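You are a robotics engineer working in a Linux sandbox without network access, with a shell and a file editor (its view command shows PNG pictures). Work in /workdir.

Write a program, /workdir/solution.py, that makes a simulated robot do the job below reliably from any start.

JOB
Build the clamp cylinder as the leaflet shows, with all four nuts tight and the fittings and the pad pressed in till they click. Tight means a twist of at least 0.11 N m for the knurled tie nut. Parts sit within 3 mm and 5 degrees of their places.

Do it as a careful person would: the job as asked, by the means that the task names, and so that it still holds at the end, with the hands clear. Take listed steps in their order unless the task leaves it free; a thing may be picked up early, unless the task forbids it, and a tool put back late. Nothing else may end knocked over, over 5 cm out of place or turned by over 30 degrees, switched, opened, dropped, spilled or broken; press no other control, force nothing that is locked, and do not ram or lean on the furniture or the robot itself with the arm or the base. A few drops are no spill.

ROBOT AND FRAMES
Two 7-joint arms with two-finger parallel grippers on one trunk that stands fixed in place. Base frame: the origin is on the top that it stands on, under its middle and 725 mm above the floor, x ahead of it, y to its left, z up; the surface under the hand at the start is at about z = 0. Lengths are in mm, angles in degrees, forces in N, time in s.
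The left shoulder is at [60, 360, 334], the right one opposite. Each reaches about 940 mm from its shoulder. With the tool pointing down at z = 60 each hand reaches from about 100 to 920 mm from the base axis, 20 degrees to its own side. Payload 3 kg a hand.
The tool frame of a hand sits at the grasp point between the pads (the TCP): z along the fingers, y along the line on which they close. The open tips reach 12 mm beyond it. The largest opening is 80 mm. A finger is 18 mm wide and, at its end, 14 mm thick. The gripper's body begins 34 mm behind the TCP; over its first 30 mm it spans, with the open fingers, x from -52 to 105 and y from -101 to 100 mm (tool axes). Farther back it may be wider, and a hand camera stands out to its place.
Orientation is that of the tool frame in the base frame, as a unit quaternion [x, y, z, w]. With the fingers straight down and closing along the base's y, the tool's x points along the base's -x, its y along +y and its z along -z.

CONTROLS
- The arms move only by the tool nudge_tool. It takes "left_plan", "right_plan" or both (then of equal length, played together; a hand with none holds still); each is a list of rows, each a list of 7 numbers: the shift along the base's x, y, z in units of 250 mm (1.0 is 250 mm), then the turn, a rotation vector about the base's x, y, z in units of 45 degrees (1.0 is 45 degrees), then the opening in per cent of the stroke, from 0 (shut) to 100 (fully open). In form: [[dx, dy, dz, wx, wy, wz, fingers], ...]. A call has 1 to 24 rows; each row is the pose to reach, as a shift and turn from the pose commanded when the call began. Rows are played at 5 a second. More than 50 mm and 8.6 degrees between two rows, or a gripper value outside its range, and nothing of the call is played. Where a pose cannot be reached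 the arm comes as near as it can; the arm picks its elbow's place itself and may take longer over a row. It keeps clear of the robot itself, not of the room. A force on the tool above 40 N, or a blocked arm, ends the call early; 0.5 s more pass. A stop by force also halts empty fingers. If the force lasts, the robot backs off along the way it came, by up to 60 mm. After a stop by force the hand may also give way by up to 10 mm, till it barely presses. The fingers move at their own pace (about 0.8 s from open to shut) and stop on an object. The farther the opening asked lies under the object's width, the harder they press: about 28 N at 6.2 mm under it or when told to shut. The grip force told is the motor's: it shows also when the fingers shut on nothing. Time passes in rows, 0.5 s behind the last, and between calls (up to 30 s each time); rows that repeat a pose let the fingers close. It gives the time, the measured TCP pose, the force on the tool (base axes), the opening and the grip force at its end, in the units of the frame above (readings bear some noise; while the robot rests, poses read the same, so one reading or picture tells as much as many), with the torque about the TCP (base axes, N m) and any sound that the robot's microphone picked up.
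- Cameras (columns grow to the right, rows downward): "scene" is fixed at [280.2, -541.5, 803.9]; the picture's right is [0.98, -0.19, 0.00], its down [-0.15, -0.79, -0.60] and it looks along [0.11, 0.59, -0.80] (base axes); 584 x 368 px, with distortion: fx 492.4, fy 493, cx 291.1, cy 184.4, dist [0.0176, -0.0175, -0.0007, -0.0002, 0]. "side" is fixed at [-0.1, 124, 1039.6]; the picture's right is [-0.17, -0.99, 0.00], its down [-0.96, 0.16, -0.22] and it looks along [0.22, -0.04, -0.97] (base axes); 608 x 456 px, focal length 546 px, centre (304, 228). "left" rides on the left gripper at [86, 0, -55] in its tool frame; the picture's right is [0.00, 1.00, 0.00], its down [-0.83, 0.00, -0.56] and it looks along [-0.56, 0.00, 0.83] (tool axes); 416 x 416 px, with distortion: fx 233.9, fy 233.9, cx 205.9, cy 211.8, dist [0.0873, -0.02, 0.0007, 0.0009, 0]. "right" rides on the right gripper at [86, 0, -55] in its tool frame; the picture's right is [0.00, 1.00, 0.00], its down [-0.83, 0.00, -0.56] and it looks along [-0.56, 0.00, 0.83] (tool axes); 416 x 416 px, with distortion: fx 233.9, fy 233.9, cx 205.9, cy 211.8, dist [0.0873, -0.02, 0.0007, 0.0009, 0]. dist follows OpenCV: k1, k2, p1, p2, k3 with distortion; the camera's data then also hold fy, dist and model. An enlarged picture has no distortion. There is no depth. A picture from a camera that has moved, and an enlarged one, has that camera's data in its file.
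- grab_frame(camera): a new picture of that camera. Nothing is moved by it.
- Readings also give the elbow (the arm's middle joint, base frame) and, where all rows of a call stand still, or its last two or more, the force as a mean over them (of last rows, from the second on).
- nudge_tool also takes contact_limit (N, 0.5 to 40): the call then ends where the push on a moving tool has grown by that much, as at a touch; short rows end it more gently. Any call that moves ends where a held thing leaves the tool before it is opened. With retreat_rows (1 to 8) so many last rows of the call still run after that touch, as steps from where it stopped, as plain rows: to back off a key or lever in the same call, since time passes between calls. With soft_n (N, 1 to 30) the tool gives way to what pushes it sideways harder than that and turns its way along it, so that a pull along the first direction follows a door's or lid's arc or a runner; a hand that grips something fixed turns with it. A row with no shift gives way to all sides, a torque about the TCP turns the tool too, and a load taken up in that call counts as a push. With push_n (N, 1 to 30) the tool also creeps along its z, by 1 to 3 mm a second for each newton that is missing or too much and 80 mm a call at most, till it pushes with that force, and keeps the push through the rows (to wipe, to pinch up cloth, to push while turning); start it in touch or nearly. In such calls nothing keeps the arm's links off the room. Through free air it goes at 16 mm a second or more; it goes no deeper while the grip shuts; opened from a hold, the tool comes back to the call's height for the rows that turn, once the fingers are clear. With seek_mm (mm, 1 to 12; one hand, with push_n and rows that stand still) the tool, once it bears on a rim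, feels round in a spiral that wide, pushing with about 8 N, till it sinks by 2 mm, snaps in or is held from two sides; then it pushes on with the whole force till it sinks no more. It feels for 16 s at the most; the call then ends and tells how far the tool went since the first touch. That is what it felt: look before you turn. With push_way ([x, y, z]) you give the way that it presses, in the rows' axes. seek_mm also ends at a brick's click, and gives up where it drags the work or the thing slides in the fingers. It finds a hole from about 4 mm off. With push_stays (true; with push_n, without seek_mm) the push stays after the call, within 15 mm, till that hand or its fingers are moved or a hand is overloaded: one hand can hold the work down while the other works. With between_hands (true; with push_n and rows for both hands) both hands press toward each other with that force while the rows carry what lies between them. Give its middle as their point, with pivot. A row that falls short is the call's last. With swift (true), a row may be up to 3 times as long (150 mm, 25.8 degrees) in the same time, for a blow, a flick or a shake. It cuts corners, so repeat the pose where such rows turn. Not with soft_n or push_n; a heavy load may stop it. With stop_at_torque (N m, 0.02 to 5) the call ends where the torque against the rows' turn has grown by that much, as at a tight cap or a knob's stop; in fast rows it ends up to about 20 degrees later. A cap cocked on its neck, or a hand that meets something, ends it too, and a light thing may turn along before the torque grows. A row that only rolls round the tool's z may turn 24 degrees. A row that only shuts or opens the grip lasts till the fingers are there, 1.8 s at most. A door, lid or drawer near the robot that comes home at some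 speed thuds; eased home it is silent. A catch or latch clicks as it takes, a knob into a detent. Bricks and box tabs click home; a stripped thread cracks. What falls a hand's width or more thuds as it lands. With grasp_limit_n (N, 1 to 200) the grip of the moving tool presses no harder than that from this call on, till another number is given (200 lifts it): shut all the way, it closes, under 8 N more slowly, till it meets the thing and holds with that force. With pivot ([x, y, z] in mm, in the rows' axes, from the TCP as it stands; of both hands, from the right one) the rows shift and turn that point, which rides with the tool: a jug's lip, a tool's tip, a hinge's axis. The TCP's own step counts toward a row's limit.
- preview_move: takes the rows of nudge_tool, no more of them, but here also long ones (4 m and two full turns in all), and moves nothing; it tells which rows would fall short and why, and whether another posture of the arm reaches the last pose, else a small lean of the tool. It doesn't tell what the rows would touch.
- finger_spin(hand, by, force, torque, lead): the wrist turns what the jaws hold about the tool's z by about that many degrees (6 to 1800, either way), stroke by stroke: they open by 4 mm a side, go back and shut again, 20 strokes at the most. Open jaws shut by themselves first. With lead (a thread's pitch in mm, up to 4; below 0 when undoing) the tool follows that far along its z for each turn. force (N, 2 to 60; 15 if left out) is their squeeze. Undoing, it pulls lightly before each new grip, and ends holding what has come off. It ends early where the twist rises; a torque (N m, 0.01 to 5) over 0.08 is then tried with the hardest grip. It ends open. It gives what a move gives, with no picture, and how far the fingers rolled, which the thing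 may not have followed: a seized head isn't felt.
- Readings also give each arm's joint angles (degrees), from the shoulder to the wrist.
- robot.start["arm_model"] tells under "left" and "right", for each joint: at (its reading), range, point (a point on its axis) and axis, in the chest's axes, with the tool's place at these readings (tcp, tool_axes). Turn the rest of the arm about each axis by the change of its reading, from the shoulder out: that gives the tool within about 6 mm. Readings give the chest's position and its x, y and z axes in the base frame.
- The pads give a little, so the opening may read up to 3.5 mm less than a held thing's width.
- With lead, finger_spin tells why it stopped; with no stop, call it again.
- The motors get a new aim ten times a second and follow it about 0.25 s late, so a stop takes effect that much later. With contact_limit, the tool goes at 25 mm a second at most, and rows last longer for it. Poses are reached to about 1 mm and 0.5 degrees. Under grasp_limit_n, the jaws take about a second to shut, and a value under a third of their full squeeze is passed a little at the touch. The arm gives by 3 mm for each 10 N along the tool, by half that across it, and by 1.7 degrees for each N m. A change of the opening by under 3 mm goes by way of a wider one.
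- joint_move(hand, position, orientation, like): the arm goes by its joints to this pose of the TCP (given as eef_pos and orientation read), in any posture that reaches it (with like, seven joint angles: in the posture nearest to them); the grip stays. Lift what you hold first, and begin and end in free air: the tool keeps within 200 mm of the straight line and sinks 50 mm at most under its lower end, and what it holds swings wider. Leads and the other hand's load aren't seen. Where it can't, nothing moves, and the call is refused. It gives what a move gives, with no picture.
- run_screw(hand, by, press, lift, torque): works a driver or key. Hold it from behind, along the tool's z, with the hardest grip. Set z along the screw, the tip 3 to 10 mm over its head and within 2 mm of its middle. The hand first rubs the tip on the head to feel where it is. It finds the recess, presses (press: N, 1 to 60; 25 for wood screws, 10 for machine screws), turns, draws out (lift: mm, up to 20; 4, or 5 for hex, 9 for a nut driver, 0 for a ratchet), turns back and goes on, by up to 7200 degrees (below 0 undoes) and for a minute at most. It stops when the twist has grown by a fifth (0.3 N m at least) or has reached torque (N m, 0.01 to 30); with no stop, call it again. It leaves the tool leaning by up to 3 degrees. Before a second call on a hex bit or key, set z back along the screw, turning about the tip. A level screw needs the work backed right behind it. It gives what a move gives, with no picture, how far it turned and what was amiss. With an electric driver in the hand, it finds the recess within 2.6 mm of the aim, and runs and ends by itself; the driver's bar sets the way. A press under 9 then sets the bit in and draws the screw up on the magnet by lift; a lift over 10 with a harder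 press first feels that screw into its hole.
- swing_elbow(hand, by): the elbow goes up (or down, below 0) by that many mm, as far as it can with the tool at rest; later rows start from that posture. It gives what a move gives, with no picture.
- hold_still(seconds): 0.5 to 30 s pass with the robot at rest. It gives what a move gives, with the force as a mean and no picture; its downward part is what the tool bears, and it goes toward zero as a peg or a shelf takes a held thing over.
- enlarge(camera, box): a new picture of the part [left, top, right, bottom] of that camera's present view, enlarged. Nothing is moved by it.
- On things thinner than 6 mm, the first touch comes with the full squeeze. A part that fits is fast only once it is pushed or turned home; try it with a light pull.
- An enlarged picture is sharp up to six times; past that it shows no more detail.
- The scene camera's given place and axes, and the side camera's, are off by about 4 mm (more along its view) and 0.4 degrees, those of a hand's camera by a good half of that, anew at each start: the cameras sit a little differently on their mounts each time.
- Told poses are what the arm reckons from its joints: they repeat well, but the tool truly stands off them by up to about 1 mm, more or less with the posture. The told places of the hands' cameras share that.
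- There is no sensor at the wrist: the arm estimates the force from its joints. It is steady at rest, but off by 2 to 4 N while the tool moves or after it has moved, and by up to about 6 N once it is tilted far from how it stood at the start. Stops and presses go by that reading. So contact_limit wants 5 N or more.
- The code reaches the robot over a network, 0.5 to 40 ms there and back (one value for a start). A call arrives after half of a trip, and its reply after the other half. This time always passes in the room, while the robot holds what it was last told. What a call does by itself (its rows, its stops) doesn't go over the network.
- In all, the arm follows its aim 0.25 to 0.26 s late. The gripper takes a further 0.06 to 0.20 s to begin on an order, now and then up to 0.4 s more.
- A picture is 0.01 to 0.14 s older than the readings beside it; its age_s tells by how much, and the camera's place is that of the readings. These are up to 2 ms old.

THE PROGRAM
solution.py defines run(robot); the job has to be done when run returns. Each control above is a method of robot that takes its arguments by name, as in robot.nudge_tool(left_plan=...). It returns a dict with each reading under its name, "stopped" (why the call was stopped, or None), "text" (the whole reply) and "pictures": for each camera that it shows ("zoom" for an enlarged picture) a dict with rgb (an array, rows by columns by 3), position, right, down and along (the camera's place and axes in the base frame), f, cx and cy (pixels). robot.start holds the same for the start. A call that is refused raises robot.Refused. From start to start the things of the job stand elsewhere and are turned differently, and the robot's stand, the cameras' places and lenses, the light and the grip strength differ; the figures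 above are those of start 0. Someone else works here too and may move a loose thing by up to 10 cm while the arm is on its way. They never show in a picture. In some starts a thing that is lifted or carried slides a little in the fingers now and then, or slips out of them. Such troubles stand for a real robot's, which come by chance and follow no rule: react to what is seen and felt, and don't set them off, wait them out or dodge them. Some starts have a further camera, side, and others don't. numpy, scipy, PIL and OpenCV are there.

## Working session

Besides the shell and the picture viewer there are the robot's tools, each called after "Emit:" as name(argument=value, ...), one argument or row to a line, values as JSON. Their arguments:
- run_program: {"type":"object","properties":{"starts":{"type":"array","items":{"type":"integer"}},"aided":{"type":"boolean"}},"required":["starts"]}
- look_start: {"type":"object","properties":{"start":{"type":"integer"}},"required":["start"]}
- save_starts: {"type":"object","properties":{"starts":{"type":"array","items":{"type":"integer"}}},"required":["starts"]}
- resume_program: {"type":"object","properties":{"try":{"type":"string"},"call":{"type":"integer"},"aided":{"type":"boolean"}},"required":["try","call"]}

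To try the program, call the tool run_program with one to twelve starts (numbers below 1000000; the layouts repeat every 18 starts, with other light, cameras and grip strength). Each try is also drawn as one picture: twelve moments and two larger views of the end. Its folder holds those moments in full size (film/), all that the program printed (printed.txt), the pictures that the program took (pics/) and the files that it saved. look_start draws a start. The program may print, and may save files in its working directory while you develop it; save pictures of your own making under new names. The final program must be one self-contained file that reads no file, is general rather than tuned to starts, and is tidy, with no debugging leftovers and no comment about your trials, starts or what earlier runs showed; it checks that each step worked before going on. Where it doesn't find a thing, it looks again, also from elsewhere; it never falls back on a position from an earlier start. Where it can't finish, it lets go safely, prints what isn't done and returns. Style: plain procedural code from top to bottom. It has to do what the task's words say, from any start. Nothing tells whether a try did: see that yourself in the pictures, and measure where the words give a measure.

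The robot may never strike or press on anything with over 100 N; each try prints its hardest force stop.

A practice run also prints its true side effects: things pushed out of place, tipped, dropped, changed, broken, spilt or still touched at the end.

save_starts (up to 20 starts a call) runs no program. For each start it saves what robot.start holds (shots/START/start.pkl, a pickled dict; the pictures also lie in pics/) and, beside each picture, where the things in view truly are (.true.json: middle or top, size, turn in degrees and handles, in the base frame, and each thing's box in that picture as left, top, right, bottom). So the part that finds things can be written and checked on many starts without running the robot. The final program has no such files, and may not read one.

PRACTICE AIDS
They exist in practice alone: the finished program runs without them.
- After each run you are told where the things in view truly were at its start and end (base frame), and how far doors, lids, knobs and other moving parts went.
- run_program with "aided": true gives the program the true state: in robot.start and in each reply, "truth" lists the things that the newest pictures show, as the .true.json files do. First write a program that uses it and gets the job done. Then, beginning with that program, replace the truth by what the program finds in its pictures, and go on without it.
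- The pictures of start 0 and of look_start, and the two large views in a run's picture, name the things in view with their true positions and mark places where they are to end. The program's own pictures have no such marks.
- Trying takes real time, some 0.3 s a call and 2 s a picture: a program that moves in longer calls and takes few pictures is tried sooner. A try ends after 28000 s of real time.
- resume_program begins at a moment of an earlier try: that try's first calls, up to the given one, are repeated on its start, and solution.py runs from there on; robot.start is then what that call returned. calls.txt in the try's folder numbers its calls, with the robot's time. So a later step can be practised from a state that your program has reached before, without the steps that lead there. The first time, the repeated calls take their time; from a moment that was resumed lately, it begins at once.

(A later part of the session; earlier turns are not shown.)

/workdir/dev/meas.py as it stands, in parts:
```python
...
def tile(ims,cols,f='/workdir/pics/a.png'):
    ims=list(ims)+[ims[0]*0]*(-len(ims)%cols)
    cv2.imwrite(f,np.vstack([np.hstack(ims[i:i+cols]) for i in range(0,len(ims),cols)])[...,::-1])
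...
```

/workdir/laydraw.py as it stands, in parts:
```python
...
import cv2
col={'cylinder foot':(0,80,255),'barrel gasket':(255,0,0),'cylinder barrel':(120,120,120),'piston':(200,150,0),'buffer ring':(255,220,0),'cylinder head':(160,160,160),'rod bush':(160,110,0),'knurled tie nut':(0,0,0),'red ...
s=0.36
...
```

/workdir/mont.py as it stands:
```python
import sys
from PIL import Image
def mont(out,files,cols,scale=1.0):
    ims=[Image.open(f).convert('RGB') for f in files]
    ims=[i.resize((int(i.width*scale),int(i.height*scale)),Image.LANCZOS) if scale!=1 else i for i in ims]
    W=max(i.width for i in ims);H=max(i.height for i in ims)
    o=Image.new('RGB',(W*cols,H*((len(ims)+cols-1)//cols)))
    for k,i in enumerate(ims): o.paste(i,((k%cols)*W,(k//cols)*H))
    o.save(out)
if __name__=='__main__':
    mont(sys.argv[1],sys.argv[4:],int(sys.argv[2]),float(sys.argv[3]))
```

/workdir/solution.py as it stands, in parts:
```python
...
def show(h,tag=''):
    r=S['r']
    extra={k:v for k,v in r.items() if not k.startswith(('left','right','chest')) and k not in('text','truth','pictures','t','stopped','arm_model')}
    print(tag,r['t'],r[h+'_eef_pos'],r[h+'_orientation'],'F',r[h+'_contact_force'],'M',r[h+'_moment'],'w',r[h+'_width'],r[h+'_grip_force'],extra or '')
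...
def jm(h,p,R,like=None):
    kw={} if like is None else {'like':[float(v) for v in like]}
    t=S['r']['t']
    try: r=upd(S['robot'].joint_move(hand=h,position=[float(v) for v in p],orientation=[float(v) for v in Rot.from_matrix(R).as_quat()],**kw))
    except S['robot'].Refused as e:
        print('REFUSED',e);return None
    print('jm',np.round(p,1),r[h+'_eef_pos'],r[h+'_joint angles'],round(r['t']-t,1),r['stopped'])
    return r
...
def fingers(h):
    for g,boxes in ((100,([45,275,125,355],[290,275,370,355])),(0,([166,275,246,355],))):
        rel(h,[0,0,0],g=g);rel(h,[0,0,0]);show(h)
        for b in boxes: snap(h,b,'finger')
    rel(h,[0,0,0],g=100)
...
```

```bash
mkdir -p /workdir/src; cd /workdir/src; cat > 10_shapes.py <<'E'
"""Builds the clamp cylinder as its leaflet shows.

Lengths are in mm, angles in degrees, forces in N. A pose is a 4 x 4 matrix in the base frame.
Parts are found by fitting their outlines to pictures of the hand cameras.
"""
import itertools

import cv2
import numpy as np
from scipy.spatial.transform import Rotation


class NotDone(Exception):
    """A step that could not be finished."""


# ---------------------------------------------------------------- poses

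def shift(x=0.0, y=0.0, z=0.0):
    pose = np.eye(4)
    pose[:3, 3] = x, y, z
    return pose


def turn(x=0.0, y=0.0, z=0.0):
    pose = np.eye(4)
    pose[:3, :3] = cv2.Rodrigues(np.radians([x, y, z]))[0]
    return pose


def inverse(pose):
    return np.linalg.inv(pose)


def apply(pose, points):
    return np.asarray(points) @ pose[:3, :3].T + pose[:3, 3]


def displaced(pose, step):
    """The pose shifted by step[:3] and turned about its own origin by step[3:]."""
    result = turn(*step[3:]) @ pose
    result[:3, 3] = pose[:3, 3] + step[:3]
    return result


def step_between(start, end):
    spin = Rotation.from_matrix(end[:3, :3] @ start[:3, :3].T).as_rotvec(degrees=True)
    return np.r_[end[:3, 3] - start[:3, 3], spin]


def length(vector):
    return np.linalg.norm(vector, axis=-1)


def wrapped(angle):
    return (angle + 180) % 360 - 180


def heading(pose):
    """Turn about the vertical, of a part or of the tool, taken from its y axis."""
    return np.degrees(np.arctan2(-pose[0, 1], pose[1, 1]))


def lean(pose):
    return np.degrees(np.arccos(np.clip(pose[2, 2], -1, 1)))


def pointing_down(yaw=0.0, tilt=0.0):
    """Tool orientation; a tilt above 0 raises the camera's side of the hand."""
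    return turn(z=yaw) @ turn(y=180 + tilt)


# ---------------------------------------------------------------- shapes

def cylinder(radius, low, high, colour, bore=0.0, bevel=0.6, at=(0, 0)):
    return {"round": True, "middle": np.array([*at, (low + high) / 2]), "colour": colour,
            "half": np.array([radius, radius, (high - low) / 2]), "bore": bore, "bevel": bevel,
            "holes": [(0, 0, bore)] if bore else []}


def block(xs, ys, zs, colour, bevel=0.0, holes=()):
    spans = np.array([xs, ys, zs], float)
    middle = spans.mean(axis=1)
    return {"round": False, "middle": middle, "colour": colour, "bevel": bevel,
            "half": abs(spans[:, 1] - spans[:, 0]) / 2,
            "holes": [(x - middle[0], y - middle[1], r) for x, y, r in holes]}


def fitting(colour):
    return [cylinder(7.45, 22, 31, colour, bore=2.9), cylinder(7.4, 10, 22, "metal", bevel=0.1),
            cylinder(3.9, 0, 10, "brass")]


TIE_RODS = [(21, 21), (-21, -21), (21, -21), (-21, 21)]
PORT = 50.0
SHAPES = {
    "foot": [block((-70, 70), (-45, 45), (0, 12), "blue", 1.0),
             block((-29, 29), (-29, 29), (12, 30), "metal", 1.2),
             block((-62, -29), (-12, 12), (12, 30), "metal", 0.6, [(-PORT, 0, 4.5)]),
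             cylinder(19.3, 30, 40, "metal", bevel=1.2)]
            + [cylinder(2.85, 30, 119, "metal", bevel=1.0, at=rod) for rod in TIE_RODS],
    "gasket": [cylinder(24.5, 0, 4, "red", bore=20.5)],
    "barrel": [cylinder(22.9, 0, 60, "metal", bore=20.1)],
    "piston": [cylinder(19.4, 0, 15, "brass", bevel=1.0), cylinder(5.8, 15, 100, "metal", bevel=1.2)],
    "buffer ring": [cylinder(13.9, 0, 10, "yellow", bore=6.35)],
    "head": [block((-29, 29), (-29, 29), (0, 19.6), "metal", 0.6,
                   [(0, 0, 9.65)] + [(*rod, 3.75) for rod in TIE_RODS]),
             block((29, 62), (-12, 12), (0, 19.6), "metal", 0.6, [(PORT, 0, 4.5)])],
    "bush": [cylinder(12.4, 12, 22, "brass", bore=6.4), cylinder(8.9, 0, 12, "brass", bore=6.4)],
    "nut": [cylinder(7.6, 0, 14, "black", bore=3.2, bevel=0.9)],
    "red fitting": fitting("red"),
    "blue fitting": fitting("cyan"),
    "pad": [cylinder(12.95, 0, 18, "black", bevel=1.4)],
    "fitting block": [block((-70, 70), (-22, 22), (0, 20), "wood", 0.6)],
}


def finger_shape(width):
    """Both fingers in the tool frame, as a staircase of blocks."""
    steps = [(9, -1.5, 14.5, -5, 12), (10, 8, 19, -13, -5), (10.5, 12, 24, -22, -13), (11, 10, 25, -34, -22)]
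    return [block((-x, x), (side * (width / 2 + inner), side * (width / 2 + outer)), (back, front), "black")
            for x, inner, outer, back, front in steps for side in (-1, 1)]


def distance_to(shape, pose, points):
    """Signed distance from points to a shape at a pose."""
    local = (points - pose[:3, 3]) @ pose[:3, :3]
    nearest = np.full(local.shape[:-1], np.inf)
    for solid in shape:
        x, y, z = (abs(local[..., i] - solid["middle"][i]) for i in range(3))
        if solid["round"]:
            r = np.sqrt(x * x + y * y)
            gaps = [np.maximum(r - solid["half"][0], solid["bore"] - r if solid["bore"] else -np.inf)]
        else:
            gaps = [x - solid["half"][0], y - solid["half"][1]]
        gaps = np.array(gaps + [z - solid["half"][2]])
        outside = np.sqrt((np.maximum(gaps, 0) ** 2).sum(axis=0))
        nearest = np.minimum(nearest, outside + np.minimum(gaps.max(axis=0), 0))
    return nearest


def line(start, end, spacing):
    """Edge samples: rows of a point and the edge's direction there."""
    start, way = np.asarray(start, float), np.subtract(end, start)
    count = max(2, int(length(way) / spacing))
    share = (np.arange(count)[:, None] + 0.5) / count
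    return np.hstack([start + share * way, np.tile(way / length(way), (count, 1))])


def circle(x, y, z, radius, spacing):
    angle = np.linspace(0, 2 * np.pi, max(10, int(6.3 * radius / spacing)), endpoint=False)
    cos, sin = np.cos(angle), np.sin(angle)
    return np.stack([x + radius * cos, y + radius * sin, z + 0 * cos, -sin, cos, 0 * cos], axis=1)


def solid_edges(solid, eye, spacing):
    """The rims, edges and side outlines of a solid, as seen from eye."""
    x, y, z = solid["half"] - solid["bevel"] / 2
    eye = eye - solid["middle"]
    edges = [circle(hx, hy, np.copysign(z, eye[2]), r, spacing / 1.5) for hx, hy, r in solid["holes"]]
    if solid["round"]:
        radius = solid["half"][0]
        edges += [circle(0, 0, level, x, spacing) for level in (-z, z)]
        if length(eye[:2]) > 1.5 * radius:
            spread = np.arccos(radius / length(eye[:2]))
            for angle in np.arctan2(eye[1], eye[0]) + np.array([-spread, spread]):
                at = radius * np.cos(angle), radius * np.sin(angle)
                slant = max(length(eye[:2]) / length(eye), 0.2)
                edges.append(line((*at, -z), (*at, z), spacing / slant))
    else:
        for a, b in itertools.product((-1, 1), repeat=2):
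            edges += [line((-x, a * y, b * z), (x, a * y, b * z), spacing),
                      line((a * x, -y, b * z), (a * x, y, b * z), spacing),
                      line((a * x, b * y, -z), (a * x, b * y, z), 1.5 * spacing)]
    return np.vstack(edges) + np.r_[solid["middle"], 0, 0, 0]


def in_sight(points, eye, covers):
    """Which points no cover, a pair of shape and pose, hides from eye."""
    rays = eye - points
    reach = np.r_[1.0, 2.0, 3.2, 4.5, 6.0, np.arange(8.0, 170.0, 3.0)]
    samples = points[:, None] + reach[:, None] * (rays / length(rays)[:, None])[:, None]
    seen = np.ones(len(points), bool)
    for shape, pose in covers:
        depth = distance_to(shape, pose, samples[seen])
        seen[seen] = (depth > np.where(reach < 7, -0.65, 0.0)).all(axis=1)
    return seen


def outline(shape, pose, eye, covers=()):
    """Samples of the edges of a shape that show from eye, in the base frame."""
    spacing = np.clip(max(solid["half"][0] for solid in shape) / 12, 0.9, 3.0)
    edges = np.vstack([solid_edges(solid, apply(inverse(pose), eye), spacing) for solid in shape])
    edges = np.hstack([apply(pose, edges[:, :3]), edges[:, 3:] @ pose[:3, :3].T])
    return edges[in_sight(edges[:, :3], eye, [(shape, pose), *covers])]


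E
cat > 20_robot.py <<'E'
# ---------------------------------------------------------------- the robot

HANDS = ("left", "right")
OPEN = 80.0
CAMERA = shift(85.9, 0, -54.35) @ turn(y=-34.17) @ turn(z=90)


def call(cell, control, **arguments):
    """Runs a control that moves the robot and keeps its readings."""
    cell["reading"] = getattr(cell["robot"], control)(**arguments)
    return cell["reading"]


def tool_pose(cell, hand):
    pose = shift(*cell["reading"][hand + "_eef_pos"])
    pose[:3, :3] = Rotation.from_quat(cell["reading"][hand + "_orientation"]).as_matrix()
    return pose


def width(cell, hand):
    return cell["reading"][hand + "_width"]


def force(cell, hand):
    return np.array(cell["reading"][hand + "_contact_force"])


def joints(cell, hand):
    return np.array(cell["reading"][hand + "_joint angles"])


def row(step, opening):
    step = np.r_[step, 0, 0, 0][:6]
    return [float(v) for v in (*step[:3] / 250, *step[3:] / 45, np.clip(100 * opening / OPEN, 0, 100))]


def play(cell, hand, steps, **options):
    """One call through steps that all count from the present pose; the grip stays."""
    rows = [row(step, cell["opening"][hand]) for step in steps]
    return call(cell, "nudge_tool", **{hand + "_plan": rows}, **options)


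def nudge(cell, hand, step, pace=20.0, rest=0, **options):
    """A straight move by step, at most pace mm a row, with rest still rows after it."""
    step = np.r_[step, 0, 0, 0][:6]
    count = int(np.clip(np.ceil(max(length(step[:3]) / pace, length(step[3:]) / 7)), 1, 24 - rest))
    return play(cell, hand, [step * min(i + 1, count) / count for i in range(count + rest)], **options)


def set_fingers(cell, hand, opening, rows=1, **options):
    cell["opening"][hand] = opening
    return play(cell, hand, [np.zeros(3)] * rows, **options)


E
cat > 30_vision.py <<'E'
# ---------------------------------------------------------------- pictures

def camera_pose(picture):
    pose = shift(*picture["position"])
    axes = np.array([picture["right"], picture["down"], picture["along"]]).T
    pose[:3, :3] = Rotation.from_matrix(axes).as_matrix()
    return pose


def as_view(cell, hand, picture):
    tool = camera_pose(picture) @ inverse(CAMERA)
    return {"rgb": picture["rgb"].astype(np.float32), "f": picture["f"], "tool": tool,
            "centre": np.array([picture["cx"], picture["cy"]]) - 0.5,
            "camera": tool @ cell["mount"][hand], "fingers": (finger_shape(width(cell, hand)), tool)}


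def take_view(cell, hand, box):
    reply = cell["robot"].enlarge(camera=hand, box=[int(round(v)) for v in box])
    return as_view(cell, hand, reply["pictures"]["zoom"])


def whole_view(cell, hand, tool):
    """The hand camera's geometry at a tool pose, without a picture."""
    lens = cell["lens"][hand]
    return {"camera": tool @ cell["mount"][hand], "f": lens["f"], "rgb": lens["rgb"],
            "centre": np.array([lens["cx"], lens["cy"]])}


def look_at(cell, hand, points, margin):
    """A picture enlarged so that it shows these points with a margin round them."""
    whole = whole_view(cell, hand, tool_pose(cell, hand))
    size = np.array(whole["rgb"].shape[1::-1])
    around = np.reshape(points, (-1, 1, 3)) + margin * np.vstack([np.eye(3), -np.eye(3)])
    pixels = np.clip(project(whole, around.reshape(-1, 3)), 0, size)
    half = np.clip(np.ptp(pixels, axis=0).max() / 2, size.min() / 12, size.min() / 2)
    middle = np.clip((pixels.min(axis=0) + pixels.max(axis=0)) / 2, half, size - half)
    return take_view(cell, hand, [*middle - half, *middle + half])


def eye_of(view):
    return view["camera"][:3, 3]


def project(view, points):
    local = (points - eye_of(view)) @ view["camera"][:3, :3]
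    return view["centre"] + view["f"] * local[..., :2] / np.maximum(local[..., 2:], 1.0)


def on_level(view, pixels, height):
    """Where the rays through pixels meet a level plane."""
    flat = (np.asarray(pixels) - view["centre"]) / view["f"]
    rays = flat @ view["camera"][:3, :2].T + view["camera"][:3, 2]
    return eye_of(view) + rays * (height - eye_of(view)[2]) / np.minimum(rays[..., 2:], -0.05)


def pixels_per_mm(view, point):
    return view["f"] / max((point - eye_of(view)) @ view["camera"][:3, 2], 20.0)


def in_frame(view, pixels, margin=2):
    return ((pixels > margin) & (pixels < np.array(view["rgb"].shape[1::-1]) - 1 - margin)).all(axis=-1)


def sample(image, pixels):
    """Image values at a two-dimensional array of pixel places."""
    return cv2.remap(image, pixels.astype(np.float32), None, cv2.INTER_LINEAR, borderMode=cv2.BORDER_REPLICATE)


def blurred(view, blur):
    key = "blurred", round(blur, 1)
    if key not in view:
        view[key] = cv2.GaussianBlur(view["rgb"], (0, 0), key[1])
    return view[key]


# ---------------------------------------------------------------- fitting outlines

ON_TABLE = (20, 20, 0, 0, 0, 20)


def edge_pixels(view, edges):
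    """Where edge samples lie in the picture, and the direction across each."""
    pixels = project(view, edges[:, :3])
    along = project(view, edges[:, :3] + 0.01 * edges[:, 3:]) - pixels
    return pixels, along[:, ::-1] * [1, -1] / (length(along)[:, None] + 1e-12)


def edge_strength(view, pixels, across, blur):
    """From 0 to 1: how clearly an edge of the expected direction runs through each pixel."""
    image = blurred(view, blur)

    def change(way):
        return length(sample(image, pixels + blur * way) - sample(image, pixels - blur * way))

    excess = np.maximum(change(across) - 2 * change(across[..., ::-1] * [1, -1]) - 1.0, 0)
    return excess / (excess + 6.0) * in_frame(view, pixels)


def slide_to_edges(view, edges, reach, axes=np.eye(3)[:2]):
    """The shift along two axes, within reach, that lays the edges best on those of the picture."""
    edges = edges[::max(1, len(edges) // 160)]
    scale = pixels_per_mm(view, edges[:, :3].mean(axis=0))
    across = edge_pixels(view, edges)[1]
    pitch = max(reach / 14, 1 / scale)
    ticks = np.arange(-np.ceil(reach / pitch), np.ceil(reach / pitch) + 1) * pitch
    shifts = np.array(list(itertools.product(ticks, ticks))) @ axes
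    pixels = project(view, edges[:, :3] + shifts[:, None])
    return shifts[edge_strength(view, pixels, across, max(1.0, 0.7 * pitch * scale)).mean(axis=1).argmax()]


def nearest_edges(view, edges, window):
    """For each edge sample: pixels across to the clearest edge nearby, and a weight."""
    pixels, across = edge_pixels(view, edges)
    ticks = np.arange(-window - 1, window + 1.01, 0.25)
    profile = sample(blurred(view, 1.0), pixels[:, None] + ticks[:, None] * across[:, None])
    slope, ticks = length(profile[:, 8:] - profile[:, :-8]), ticks[4:-4]
    best = (slope * np.exp(-0.5 * (ticks / window) ** 2)).argmax(axis=1)
    near = np.clip(best[:, None] + np.arange(-6, 7), 0, len(ticks) - 1)
    peak = np.take_along_axis(slope, near, axis=1)
    top = peak.max(axis=1)
    mass = np.maximum(peak - 0.7 * top[:, None], 1e-9)
    usable = in_frame(view, pixels) & (best > 0) & (best < len(ticks) - 1)
    return (mass * ticks[near]).sum(axis=1) / mass.sum(axis=1), usable * np.clip((top - 4) / 25, 0, 1)


def settle_on_edges(seen, pose, freedom, windows=(6, 4, 3, 2, 2)):
    """Moves a pose till its edges lie on those of the pictures.

    seen holds pairs of a view and edge samples that ride with the pose; freedom tells how far
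    the pose may be off along and about the base axes.
    """
    freedom = np.diag(freedom) if np.ndim(freedom) == 1 else freedom
    origin, total = pose[:3, 3], np.zeros(6)
    for window in windows:
        normal, pull = np.eye(6), -total
        step = freedom @ total
        spin = turn(*step[3:])[:3, :3]
        for view, edges in seen:
            if len(edges) == 0:
                continue
            arms = (edges[:, :3] - origin) @ spin.T
            edges = np.hstack([origin + step[:3] + arms, edges[:, 3:] @ spin.T])
            miss, weight = nearest_edges(view, edges, window)
            pixels, across = edge_pixels(view, edges)
            motions = list(np.eye(3)) + [np.radians(np.cross(axis, arms)) for axis in np.eye(3)]
            slopes = np.array([((project(view, edges[:, :3] + 0.01 * motion) - pixels) * across).sum(axis=1)
                               for motion in motions]).T @ freedom * 100
            weight = 0.3 * weight / (1 + (2 * miss / window) ** 2) ** 2
            normal, pull = normal + (slopes.T * weight) @ slopes, pull + slopes.T @ (weight * miss)
        total = total + np.linalg.solve(normal, pull)
    return displaced(pose, freedom @ total)


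def support(view, edges):
    """From 0 to 1: how well the picture bears these edges out."""
    if len(edges) < 8:
        return 0.0
    pixels, across = edge_pixels(view, edges)
    blur = max(1.0, 0.2 * pixels_per_mm(view, edges[0, :3]))
    strength = edge_strength(view, pixels[None], across, blur)
    return float(strength.sum() / max(in_frame(view, pixels).sum(), 0.6 * len(edges)))


def fit_shape(view, shape, pose, reach, freedom=ON_TABLE, covers=(), axes=np.eye(3)[:2]):
    """The pose near a guess at which a shape fits the picture, and the support for it."""
    edges = outline(shape, pose, eye_of(view), covers)
    if len(edges) < 8:
        return pose, 0.0
    if reach:
        pose = shift(*slide_to_edges(view, edges, reach, axes)) @ pose
        edges = outline(shape, pose, eye_of(view), covers)
    wide = np.clip(0.8 * pixels_per_mm(view, pose[:3, 3]), 3, 8)
    for windows in ((wide, wide, wide, 0.7 * wide), (0.7 * wide, 0.6 * wide, 0.5 * wide, 0.5 * wide)):
        pose = settle_on_edges([(view, edges)], pose, freedom, windows)
        edges = outline(shape, pose, eye_of(view), covers)
    return pose, support(view, edges)


def pad_edges(side, opening):
    """The clearest edges of one finger's pad, in the tool frame."""
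    ends = [((9, 0, 10.55), (9, 7.5, 10.55)), ((9, 9.5, 9), (9, 9.45, -4)), ((9, 14.37, 8), (9, 14.37, -3)),
            ((-9, 0.5, -4.45), (-9, 7.5, -4.45)), ((8, 8.6, -4.45), (-8, 8.6, -4.45))]
    return np.vstack([line(*[(x, side * (opening / 2 + y), z) for x, y, z in pair], 0.6) for pair in ends])


def calibrate_camera(cell, hand):
    """Finds how the camera sits on the hand from where it sees the open fingers."""
    pads = [pad_edges(side, width(cell, hand)) for side in (-1, 1)]
    views = [dict(look_at(cell, hand, apply(tool_pose(cell, hand), edges[:, :3]), 9), camera=CAMERA)
             for edges in pads]
    slides = [slide_to_edges(view, edges, 8, CAMERA[:3, :2].T) for view, edges in zip(views, pads)]
    depth = apply(inverse(CAMERA), pads[0][:, :3].mean(axis=0))[2]
    apart = 2 * pads[1][:, 1].mean()
    first = np.mean(slides, axis=0)
    ray = np.vstack(pads)[:, :3].mean(axis=0) + first - CAMERA[:3, 3]
    first += ray * (apart / (apart + slides[1][1] - slides[0][1]) - 1)
    seen = [(view, edges + np.r_[first, 0, 0, 0]) for view, edges in zip(views, pads)]
    seeming = settle_on_edges(seen, shift(*first), (3, 3, 3, 0.2, 0, 0.2), (8, 8, 6, 4, 3, 3))
    cell["mount"][hand] = inverse(seeming) @ CAMERA
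    return min(support(dict(view, camera=cell["mount"][hand]), edges) for view, edges in zip(views, pads))


E
cd ..; cat > dev/exp.py <<'E'
import pickle,time
LOG=[]
_take=take_view
def take_view(cell,hand,box):
    v=_take(cell,hand,box); LOG.append(dict(v,rgb=v['rgb'].astype(np.uint8),hand=hand)); return v
np.set_printoptions(precision=2,suppress=True,linewidth=200)
def init(robot):
    cell={"robot":robot,"reading":robot.start,"opening":{h:OPEN for h in HANDS},"mount":{h:CAMERA for h in HANDS},
      "lens":{h:dict(f=233.9,cx=205.9,cy=211.8,rgb=np.zeros((416,416,3))) for h in HANDS}}
    return cell
def show(cell,h,tag=''):
    r=cell['reading']
    extra={k:v for k,v in r.items() if not k.startswith(('left','right','chest')) and k not in('text','truth','pictures','t','arm_model') and v is not None}
    print(tag,r['t'],r[h+'_eef_pos'],'F',r[h+'_contact_force'],'M',r[h+'_moment'],'w',r[h+'_width'],r[h+'_grip_force'],extra or '')
def go(cell,h,T,pace=45):
    for k in range(4):
        s=step_between(tool_pose(cell,h),T);n=max(length(s[:3])/pace,length(s[3:])/7)
        r=nudge(cell,h,s*min(1,23.9/max(n,1e-6)),pace)
        if r['stopped']: print('STOP',r['stopped'])
        if n<23.9 or r['stopped']: return
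def over(cell,h,T,z):
    p=tool_pose(cell,h)
    if p[2,3]<z-2: nudge(cell,h,[0,0,z-p[2,3]],30)
    go(cell,h,shift(z=max(0,z-T[2,3]))@T)
def tr(cell,name):
    return [(t['centre'],t['tilt'],t['foot_top_z'],t['yaw']) for t in cell['robot'].hold_still(seconds=0.5)['truth'] if name in t['name']]
def fetch(cell,h,kind,guess,yaw,zt,opening,limit,safe=170,tilt=0,dx=0):
    shape=SHAPES[kind];top=max(s['middle'][2]+s['half'][2] for s in shape);R=max(s['half'][0] for s in shape)
    grip=lambda P:shift(*apply(P,[dx,0,zt]))@pointing_down(yaw+(heading(P) if kind=='head' else 0),tilt)
    cell['opening'][h]=OPEN
    over(cell,h,grip(guess),safe);go(cell,h,shift(z=top-zt+35)@grip(guess))
    v=look_at(cell,h,apply(guess,[[0,0,0],[0,0,top]]),R+10+25*(kind=='head'));P,s=fit_shape(v,shape,guess,6,covers=[v['fingers']])
    print(kind,'seen',P[:3,3],heading(P),s)
    cell['opening'][h]=opening
    nudge(cell,h,step_between(v['tool'],shift(z=top-zt+16)@grip(P)),rest=1);nudge(cell,h,[0,0,-(top-zt+16)],8);show(cell,h,'down')
    set_fingers(cell,h,0,2,grasp_limit_n=limit);show(cell,h,'shut')
    v=look_at(cell,h,apply(P,[[0,0,0],[0,0,top]]),R+6+25*(kind=='head'));P,s=fit_shape(v,shape,P,3,covers=[v['fingers']])
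    G=inverse(v['tool'])@P;print(' grip',G[:3,3],s)
    return G
def inhand(cell,h,kind,G):
    shape=SHAPES[kind];top=max(s['middle'][2]+s['half'][2] for s in shape);R=max(s['half'][0] for s in shape)
    v=look_at(cell,h,apply(tool_pose(cell,h)@G,[[0,0,0],[0,0,top]]),R+6+25*(kind=='head'))
    for fr in ((3,3,0,0,0,3),(3,3,3,0,0,3),(3,3,3,3,3,3)):
        P,s=fit_shape(v,shape,v['tool']@G,3,fr,covers=[v['fingers']]);print(' inhand',step_between(G,inverse(v['tool'])@P),round(s,2))
def footfit(cell,h,F,covers):
    v=look_at(cell,h,apply(F,[[70,45,0],[-70,45,0],[70,-45,0],[-70,-45,0],[21,21,119],[-21,-21,119],[21,-21,119],[-21,21,119]]),3)
    F,s=fit_shape(v,SHAPES['foot'],F,4,(20,20,1,0,0,20),covers=[v['fingers']]+[(SHAPES[k],v['tool']@P if held else F@P) for k,P,held in covers]);print(' foot',F[:3,3],round(heading(F),2),round(s,2))
    return F,v
def bring(cell,h,kind,G,seat,yaw,hover,built,safe=170,tilt=0):
    F=cell['F'];T=pointing_down(heading(F)+yaw,tilt);T[:3,3]=apply(F,seat)+[0,0,hover-seat[2]]-T[:3,:3]@G[:3,3]
    over(cell,h,T,safe);go(cell,h,T)
    inhand(cell,h,kind,G)
    F,v=footfit(cell,h,F,[(kind,G,1)]+[(k,P,0) for k,P in built]);cell['F']=F
    d=apply(F,seat)-(v['tool']@G)[:3,3]
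    now=tool_pose(cell,h);goal=now[:3,3]+d
    dy=wrapped(heading(F)-heading(v['tool']@G)) if kind=='head' else 0
    nudge(cell,h,[d[0],d[1],-1,0,0,dy],rest=1);print(' goal',goal,dy);show(cell,h,' aligned')
    return goal
def sink(cell,h,goal,above,limit=6,pace=4):
    d=goal+[0,0,above]-tool_pose(cell,h)[:3,3]
    nudge(cell,h,d,pace,contact_limit=limit);show(cell,h,' sink %s'%above)
E
cat src/[123]*.py dev/exp.py - > solution.py <<'E'
def run(robot):
    cell=init(robot);h='left'
    try:
        T={}
        for t in robot.start['truth']: T.setdefault(t['name'],[]).append(shift(*t['centre'][:2],t['foot_top_z'][0])@turn(z=t['yaw']))
        go(cell,'right',shift(400,-600,300)@pointing_down(-30))
        nudge(cell,h,[-50,0,60]);go(cell,h,shift(400,100,300)@pointing_down(0))
        for k in HANDS: print(calibrate_camera(cell,k),step_between(CAMERA,cell['mount'][k]))
        cell['F']=T['cylinder foot'][0];built=[]
        G=fetch(cell,h,'gasket',T['barrel gasket'][0],-89,12.4,60,3)
        g=bring(cell,h,'gasket',G,[0,0,30],0,125,built);sink(cell,h,g,46)
        set_fingers(cell,h,60);show(cell,h);look_at(cell,h,apply(cell['F'],[0,0,32]),35);print(tr(cell,'gasket'));built.append(('gasket',shift(z=30)))
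        G=fetch(cell,h,'barrel',T['cylinder barrel'][0],-100,58,62,200)
        g=bring(cell,h,'barrel',G,[0,0,34],0,125,built,200);sink(cell,h,g,10);sink(cell,h,g,-3,pace=1.5)
        set_fingers(cell,h,60);show(cell,h);look_at(cell,h,apply(cell['F'],[0,0,62]),50);print(tr(cell,'barrel'));built.append(('barrel',shift(z=34)))
        G=fetch(cell,h,'piston',T['piston'][0],-50,93,40,200)
        g=bring(cell,h,'piston',G,[0,0,40],90,125,built,235);sink(cell,h,g,58);sink(cell,h,g,38,pace=1.5);sink(cell,h,g,-3,10)
        set_fingers(cell,h,30);show(cell,h);look_at(cell,h,apply(cell['F'],[0,0,92]),50);print(tr(cell,'piston'));built.append(('piston',shift(z=40)))
        G=fetch(cell,h,'buffer ring',T['buffer ring'][0],-90,13.5,44,10)
        g=bring(cell,h,'buffer ring',G,[0,0,55],90,148,built,175);sink(cell,h,g,78,pace=1.5);sink(cell,h,g,41)
        set_fingers(cell,h,40);show(cell,h);nudge(cell,h,[0,0,80]);look_at(cell,h,apply(cell['F'],[0,0,92]),50);print(tr(cell,'buffer'))
        G=fetch(cell,h,'head',T['cylinder head'][0]@shift(-16.5),180,18,76,200,dx=4)
        nudge(cell,h,[0,0,160],30);go(cell,h,shift(250,-10,180)@pointing_down(67))
        g=bring(cell,h,'head',G,[0,0,94],180,148,built,175);sink(cell,h,g,28);sink(cell,h,g,18,pace=1.5);sink(cell,h,g,-5,pace=2)
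        set_fingers(cell,h,70);show(cell,h);nudge(cell,h,[0,0,60]);look_at(cell,h,apply(cell['F'],[0,0,112]),50);print(tr(cell,'cylinder'))
    finally:
        pickle.dump(LOG,open('log.pkl','wb'));pickle.dump((cell['mount'],cell['F'],T),open('/workdir/dev/state.pkl','wb'))
E
```

```text
(no output)
```

Emit:
run_program(
  starts=[15],
  aided=true,
)

```text
start 15: the program ran to its end; ended at 121 s after 104 calls; force stops 0; side effects: none; picture: runs/006_start15/film.png
truly, at the start (base frame, mm): cylinder foot middle [270.0, -10.0, 60.0], turned -113.0 degrees; barrel gasket middle [215.0, 140.0, 14.0], turned -89.0 degrees; cylinder barrel middle [335.0, 228.0, 30.0], turned -81.0 degrees; piston middle [445.0, 158.0, 50.0], turned -65.0 degrees; buffer ring middle [364.0, 350.0, 5.0], turned 50.0 degrees; cylinder head middle [123.0, -96.0, 10.0], turned -111.0 degrees; rod bush middle [510.0, -117.0, 11.0], turned -4.0 degrees; knurled tie nut middle [313.0, -130.0, 7.0], turned 83.0 degrees; knurled tie nut middle [455.0, 74.0, 7.0], turned -175.0 degrees; knurled tie nut middle [377.0, -148.0, 7.0], turned 158.0 degrees; knurled tie nut middle [627.0, -101.0, 7.0], turned 48.0 degrees; red air fitting middle [207.0, -180.0, 16.0], turned -104.0 degrees; blue air fitting middle [389.0, -1.0, 16.0], turned -91.0 degrees; pressure pad middle [297.0, 115.0, 9.0], turned 42.0 degrees; cylinder leaflet middle [629.0, 250.0, 133.0], turned -90.0 degrees; fitting block middle [445.0, -150.0, 10.0], turned -90.0 degrees
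truly, at the end (base frame, mm): cylinder foot middle [270.0, -10.0, 60.0], turned -113.0 degrees; barrel gasket middle [270.0, -10.0, 32.0], turned -113.0 degrees; cylinder barrel middle [270.0, -10.0, 64.0], turned -94.0 degrees; piston middle [498.0, 216.0, 14.0], turned -35.0 degrees; buffer ring middle [270.0, -10.0, 45.0], turned 115.0 degrees; cylinder head middle [123.0, -96.0, 10.0], turned -111.0 degrees; rod bush middle [510.0, -117.0, 11.0], turned -4.0 degrees; knurled tie nut middle [313.0, -130.0, 7.0], turned 83.0 degrees; knurled tie nut middle [455.0, 74.0, 7.0], turned -175.0 degrees; knurled tie nut middle [377.0, -148.0, 7.0], turned 158.0 degrees; knurled tie nut middle [627.0, -101.0, 7.0], turned 48.0 degrees; red air fitting middle [207.0, -180.0, 16.0], turned -104.0 degrees; blue air fitting middle [389.0, -1.0, 16.0], turned -91.0 degrees; pressure pad middle [297.0, 115.0, 9.0], turned 42.0 degrees; gasket rest middle [215.0, 140.0, 6.0], turned -89.0 degrees; fitting block middle [445.0, -150.0, 10.0], turned -90.0 degrees
, 215.8] F [-1.3, 0.7, 0.5] M [-0.03, -0.13, 0.18] w 0.0 15.6 
 sink 58 61.7 [269.5, -11.0, 189.6] F [-1.5, 0.0, 3.1] M [-0.01, -0.19, 0.2] w 0.0 16.9 
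 sink 38 65.0 [270.1, -10.6, 170.0] F [-0.4, 0.2, 2.0] M [0.03, -0.06, 0.19] w 0.0 16.9 
 sink -3 67.7 [269.3, -10.3, 128.5] F [-0.8, 0.4, 3.7] M [0.1, -0.13, 0.08] w 0.0 16.8 
 68.9 [269.3, -10.3, 128.5] F [-0.6, 0.4, 3.8] M [0.1, -0.11, 0.08] w 30.0 0.0 
[([498.0, 216.0, 14.0], 99, [-18.0, 46.0], -35.0)]
buffer ring seen [364.36 349.73   0.  ] 49.48234570390244 0.6458432814654183
down 77.7 [363.4, 349.4, 13.4] F [-1.5, -0.3, 2.5] M [0.08, -0.32, 0.22] w 43.9 0.0 
shut 79.6 [363.4, 349.4, 13.1] F [-0.4, 0.2, 2.8] M [0.05, -0.21, 0.17] w 27.2 9.9 
 grip [ 1.37  0.04 13.54] 0.6082800446654395
 inhand [-0.29  0.02  0.    0.   -0.    0.21] 0.51
 inhand [ 0.02  0.02 -0.22  0.   -0.    0.16] 0.52
 inhand [-0.55 -0.01  0.19  0.13 -1.54  0.  ] 0.64
 foot [269.92  -9.74  -0.53] -112.81 0.71
 goal [270.71 -10.    67.6 ] 0
 aligned 86.4 [270.4, -9.9, 160.8] F [-0.7, 0.2, 4.6] M [0.02, -0.16, 0.07] w 27.2 10.2 
 sink 78 89.1 [270.7, -9.9, 145.2] F [-0.8, 1.0, 3.7] M [-0.07, -0.09, 0.07] w 27.2 10.7 
 sink 41 91.6 [270.3, -10.3, 109.1] F [-1.1, 2.1, 3.6] M [-0.17, -0.28, 0.1] w 27.2 10.5 
 92.5 [270.3, -10.3, 109.1] F [-0.9, 2.3, 3.3] M [-0.19, -0.26, 0.09] w 40.2 0.2 
[([270.0, -10.0, 45.0], 0, [40.0, 50.0], 115.0)]
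head seen [129.7  -81.16   0.  ] -111.49671460200358 0.8609390548880109
down 102.3 [132.5, -81.9, 167.7] F [0.0, -1.1, 3.2] M [0.18, -0.08, 0.09] w 76.0 0.1 
shut 103.8 [132.5, -81.9, 167.7] F [0.3, -1.2, 3.4] M [0.18, -0.06, 0.08] w 0.0 16.9 
 grip [  0.69   4.13 168.04] 0.8586449256310096
 inhand [-1.74  2.7   0.   -0.   -0.    1.31] 0.1
 inhand [-2.3   2.46  2.25 -0.   -0.    1.61] 0.11
 inhand [-1.85  2.1   1.85  1.64  0.78  1.34] 0.11
 foot [270.81  -9.92   0.55] -112.78 0.77
 goal [274.76 -11.15 262.55] -2.819246962137697
 aligned 110.4 [273.7, -10.6, 315.0] F [-1.2, 0.0, 1.3] M [0.04, -0.25, 0.12] w 0.0 16.5 
 sink 28 112.3 [275.0, -11.4, 290.7] F [-0.9, 2.5, 2.1] M [-0.26, -0.13, 0.19] w 0.0 16.1 
 sink 18 114.2 [275.0, -11.5, 280.5] F [-1.5, 1.3, 2.1] M [-0.05, -0.21, 0.21] w 0.0 15.8 
 sink -5 117.2 [275.0, -10.5, 257.0] F [-0.2, 0.8, 0.7] M [0.03, -0.13, 0.19] w 0.0 16.0 
 118.5 [275.0, -10.5, 256.9] F [0.0, 0.6, 0.8] M [0.06, -0.12, 0.19] w 69.9 0.1 
[([270.0, -10.0, 60.0], 0, [0.0, 119.0], -113.0), ([270.0, -10.0, 64.0], 0, [34.0, 94.0], -94.0), ([123.0, -96.0, 10.0], 0, [0.0, 20.0], -111.0)]
```

```bash
cd /workdir; cat runs/006*/printed.txt; python3 mont.py pics/a.png 7 0.6 $(ls runs/006*/pics/*.png | grep -v /000_)
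```

```text
0.9010298468849876 [-2.02  1.99 -0.37  0.07 -0.    0.12]
0.892918586730957 [-1.72 -0.77 -1.05 -0.13  0.   -0.02]
gasket seen [215.39 139.83  12.  ] -88.15632004719195 0.6830519896287185
down 12.5 [214.9, 140.9, 24.6] F [-0.9, -1.2, 2.6] M [0.2, -0.21, 0.12] w 60.1 0.1 
shut 14.3 [214.9, 141.0, 24.6] F [-0.8, -1.1, 2.4] M [0.16, -0.19, 0.11] w 48.8 3.1 
 grip [-0.08 -0.08 12.64] 0.5784758750838462
 inhand [-0.07  0.02  0.    0.01 -0.    0.8 ] 0.65
 inhand [-0.29 -0.04  0.24  0.01 -0.    0.82] 0.65
 inhand [-0.43 -0.08  0.3   0.55 -0.26  0.08] 0.63
 foot [270.11 -10.    -0.46] -112.85 0.7
 goal [269.86  -9.44  41.75] 0
 aligned 19.0 [269.7, -10.1, 136.2] F [-0.9, 0.2, 4.7] M [0.04, -0.21, 0.09] w 48.8 3.1 
 sink 46 22.1 [270.4, -9.1, 87.3] F [-1.9, -1.3, 3.8] M [0.2, -0.19, 0.16] w 48.8 3.2 
 23.1 [270.5, -9.1, 87.3] F [-2.0, -1.2, 3.3] M [0.2, -0.22, 0.11] w 59.8 0.0 
[([270.0, -10.0, 32.0], 0, [30.0, 34.0], -113.0), ([215.0, 140.0, 6.0], 0, [0.0, 12.0], -89.0)]
barrel seen [336.07 229.19   0.  ] -99.565743723154 0.699501262938423
down 30.5 [335.7, 229.1, 57.5] F [-2.8, 2.1, 3.7] M [-0.15, -0.43, 0.08] w 62.1 0.0 
shut 32.3 [335.6, 229.0, 57.5] F [-2.9, 1.8, 3.2] M [-0.09, -0.43, 0.07] w 45.5 20.0 
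 grip [ 0.65  0.16 57.84] 0.6497610198581679
 inhand [ 0.16 -0.23 -0.    0.   -0.    0.29] 0.59
 inhand [-0.58 -0.12  0.62  0.   -0.    0.17] 0.65
 inhand [-0.75 -0.04  0.63 -0.11 -0.23 -0.04] 0.66
 foot [270.46  -9.67  -0.16] -112.86 0.75
 goal [269.55  -9.64  91.27] 0
 aligned 37.7 [270.0, -10.0, 181.5] F [-1.1, 1.3, 3.0] M [-0.04, -0.16, 0.15] w 45.5 21.1 
 sink 10 42.4 [269.9, -9.9, 101.8] F [-0.7, 0.2, 5.0] M [0.08, -0.13, 0.15] w 45.5 20.9 
 sink -3 44.9 [269.7, -9.6, 91.5] F [-0.4, 0.0, 4.6] M [0.07, -0.11, 0.09] w 45.5 21.1 {'stopped': "stopped in row 10 (left hand): the force on the tool changed by as much as was asked; the commanded pose now lies on the row's line, as far along as the tool got", 'stopped in row 10 (left hand)': "the force on the tool changed by as much as was asked; the commanded pose now lies on the row's line, as far along as the tool got"}
 45.9 [269.7, -9.5, 91.5] F [-0.7, 0.4, 3.6] M [0.09, -0.1, 0.08] w 59.5 0.0 
[([270.0, -10.0, 32.0], 0, [30.0, 34.0], -113.0), ([270.0, -10.0, 64.0], 0, [34.0, 94.0], -94.0)]
piston seen [445.45 158.12   0.  ] -62.46188197956031 0.507201481386612
down 53.4 [444.8, 158.2, 92.2] F [-1.1, -1.7, 2.7] M [0.25, -0.22, 0.08] w 39.5 0.0 
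shut 54.7 [444.7, 158.2, 92.2] F [-1.2, -2.1, 2.8] M [0.27, -0.19, 0.08] w 11.8 21.0 
 grip [ 0.63  0.19 92.39] 0.5426760286898227
STOP stopped in row 1 (left hand): the held thing left the tool; the commanded pose is now the measured one
 inhand [ 0.71 -0.88 -0.    0.    0.   -0.02] 0.12
 inhand [ 0.8  -0.87 -0.1   0.    0.   -0.  ] 0.12
 inhand [ 0.26 -0.67  2.23 -0.41  2.59 -0.03] 0.13
 foot [269.9   -9.94  -0.33] -112.94 0.75
 goal [269.48 -10.55 131.66] 0
 aligned 59.8 [269.5, -10.4, 215.8] F [-1.3, 0.7, 0.5] M [-0.03, -0.13, 0.18] w 0.0 15.6 
 sink 58 61.7 [269.5, -11.0, 189.6] F [-1.5, 0.0, 3.1] M [-0.01, -0.19, 0.2] w 0.0 16.9 
 sink 38 65.0 [270.1, -10.6, 170.0] F [-0.4, 0.2, 2.0] M [0.03, -0.06, 0.19] w 0.0 16.9 
 sink -3 67.7 [269.3, -10.3, 128.5] F [-0.8, 0.4, 3.7] M [0.1, -0.13, 0.08] w 0.0 16.8 
 68.9 [269.3, -10.3, 128.5] F [-0.6, 0.4, 3.8] M [0.1, -0.11, 0.08] w 30.0 0.0 
[([498.0, 216.0, 14.0], 99, [-18.0, 46.0], -35.0)]
buffer ring seen [364.36 349.73   0.  ] 49.48234570390244 0.6458432814654183
down 77.7 [363.4, 349.4, 13.4] F [-1.5, -0.3, 2.5] M [0.08, -0.32, 0.22] w 43.9 0.0 
shut 79.6 [363.4, 349.4, 13.1] F [-0.4, 0.2, 2.8] M [0.05, -0.21, 0.17] w 27.2 9.9 
 grip [ 1.37  0.04 13.54] 0.6082800446654395
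 inhand [-0.29  0.02  0.    0.   -0.    0.21] 0.51
 inhand [ 0.02  0.02 -0.22  0.   -0.    0.16] 0.52
 inhand [-0.55 -0.01  0.19  0.13 -1.54  0.  ] 0.64
 foot [269.92  -9.74  -0.53] -112.81 0.71
 goal [270.71 -10.    67.6 ] 0
 aligned 86.4 [270.4, -9.9, 160.8] F [-0.7, 0.2, 4.6] M [0.02, -0.16, 0.07] w 27.2 10.2 
 sink 78 89.1 [270.7, -9.9, 145.2] F [-0.8, 1.0, 3.7] M [-0.07, -0.09, 0.07] w 27.2 10.7 
 sink 41 91.6 [270.3, -10.3, 109.1] F [-1.1, 2.1, 3.6] M [-0.17, -0.28, 0.1] w 27.2 10.5 
 92.5 [270.3, -10.3, 109.1] F [-0.9, 2.3, 3.3] M [-0.19, -0.26, 0.09] w 40.2 0.2 
[([270.0, -10.0, 45.0], 0, [40.0, 50.0], 115.0)]
head seen [129.7  -81.16   0.  ] -111.49671460200358 0.8609390548880109
down 102.3 [132.5, -81.9, 167.7] F [0.0, -1.1, 3.2] M [0.18, -0.08, 0.09] w 76.0 0.1 
shut 103.8 [132.5, -81.9, 167.7] F [0.3, -1.2, 3.4] M [0.18, -0.06, 0.08] w 0.0 16.9 
 grip [  0.69   4.13 168.04] 0.8586449256310096
 inhand [-1.74  2.7   0.   -0.   -0.    1.31] 0.1
 inhand [-2.3   2.46  2.25 -0.   -0.    1.61] 0.11
 inhand [-1.85  2.1   1.85  1.64  0.78  1.34] 0.11
 foot [270.81  -9.92   0.55] -112.78 0.77
 goal [274.76 -11.15 262.55] -2.819246962137697
 aligned 110.4 [273.7, -10.6, 315.0] F [-1.2, 0.0, 1.3] M [0.04, -0.25, 0.12] w 0.0 16.5 
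 sink 28 112.3 [275.0, -11.4, 290.7] F [-0.9, 2.5, 2.1] M [-0.26, -0.13, 0.19] w 0.0 16.1 
 sink 18 114.2 [275.0, -11.5, 280.5] F [-1.5, 1.3, 2.1] M [-0.05, -0.21, 0.21] w 0.0 15.8 
 sink -5 117.2 [275.0, -10.5, 257.0] F [-0.2, 0.8, 0.7] M [0.03, -0.13, 0.19] w 0.0 16.0 
 118.5 [275.0, -10.5, 256.9] F [0.0, 0.6, 0.8] M [0.06, -0.12, 0.19] w 69.9 0.1 
[([270.0, -10.0, 60.0], 0, [0.0, 119.0], -113.0), ([270.0, -10.0, 64.0], 0, [34.0, 94.0], -94.0), ([123.0, -96.0, 10.0], 0, [0.0, 20.0], -111.0)]
```

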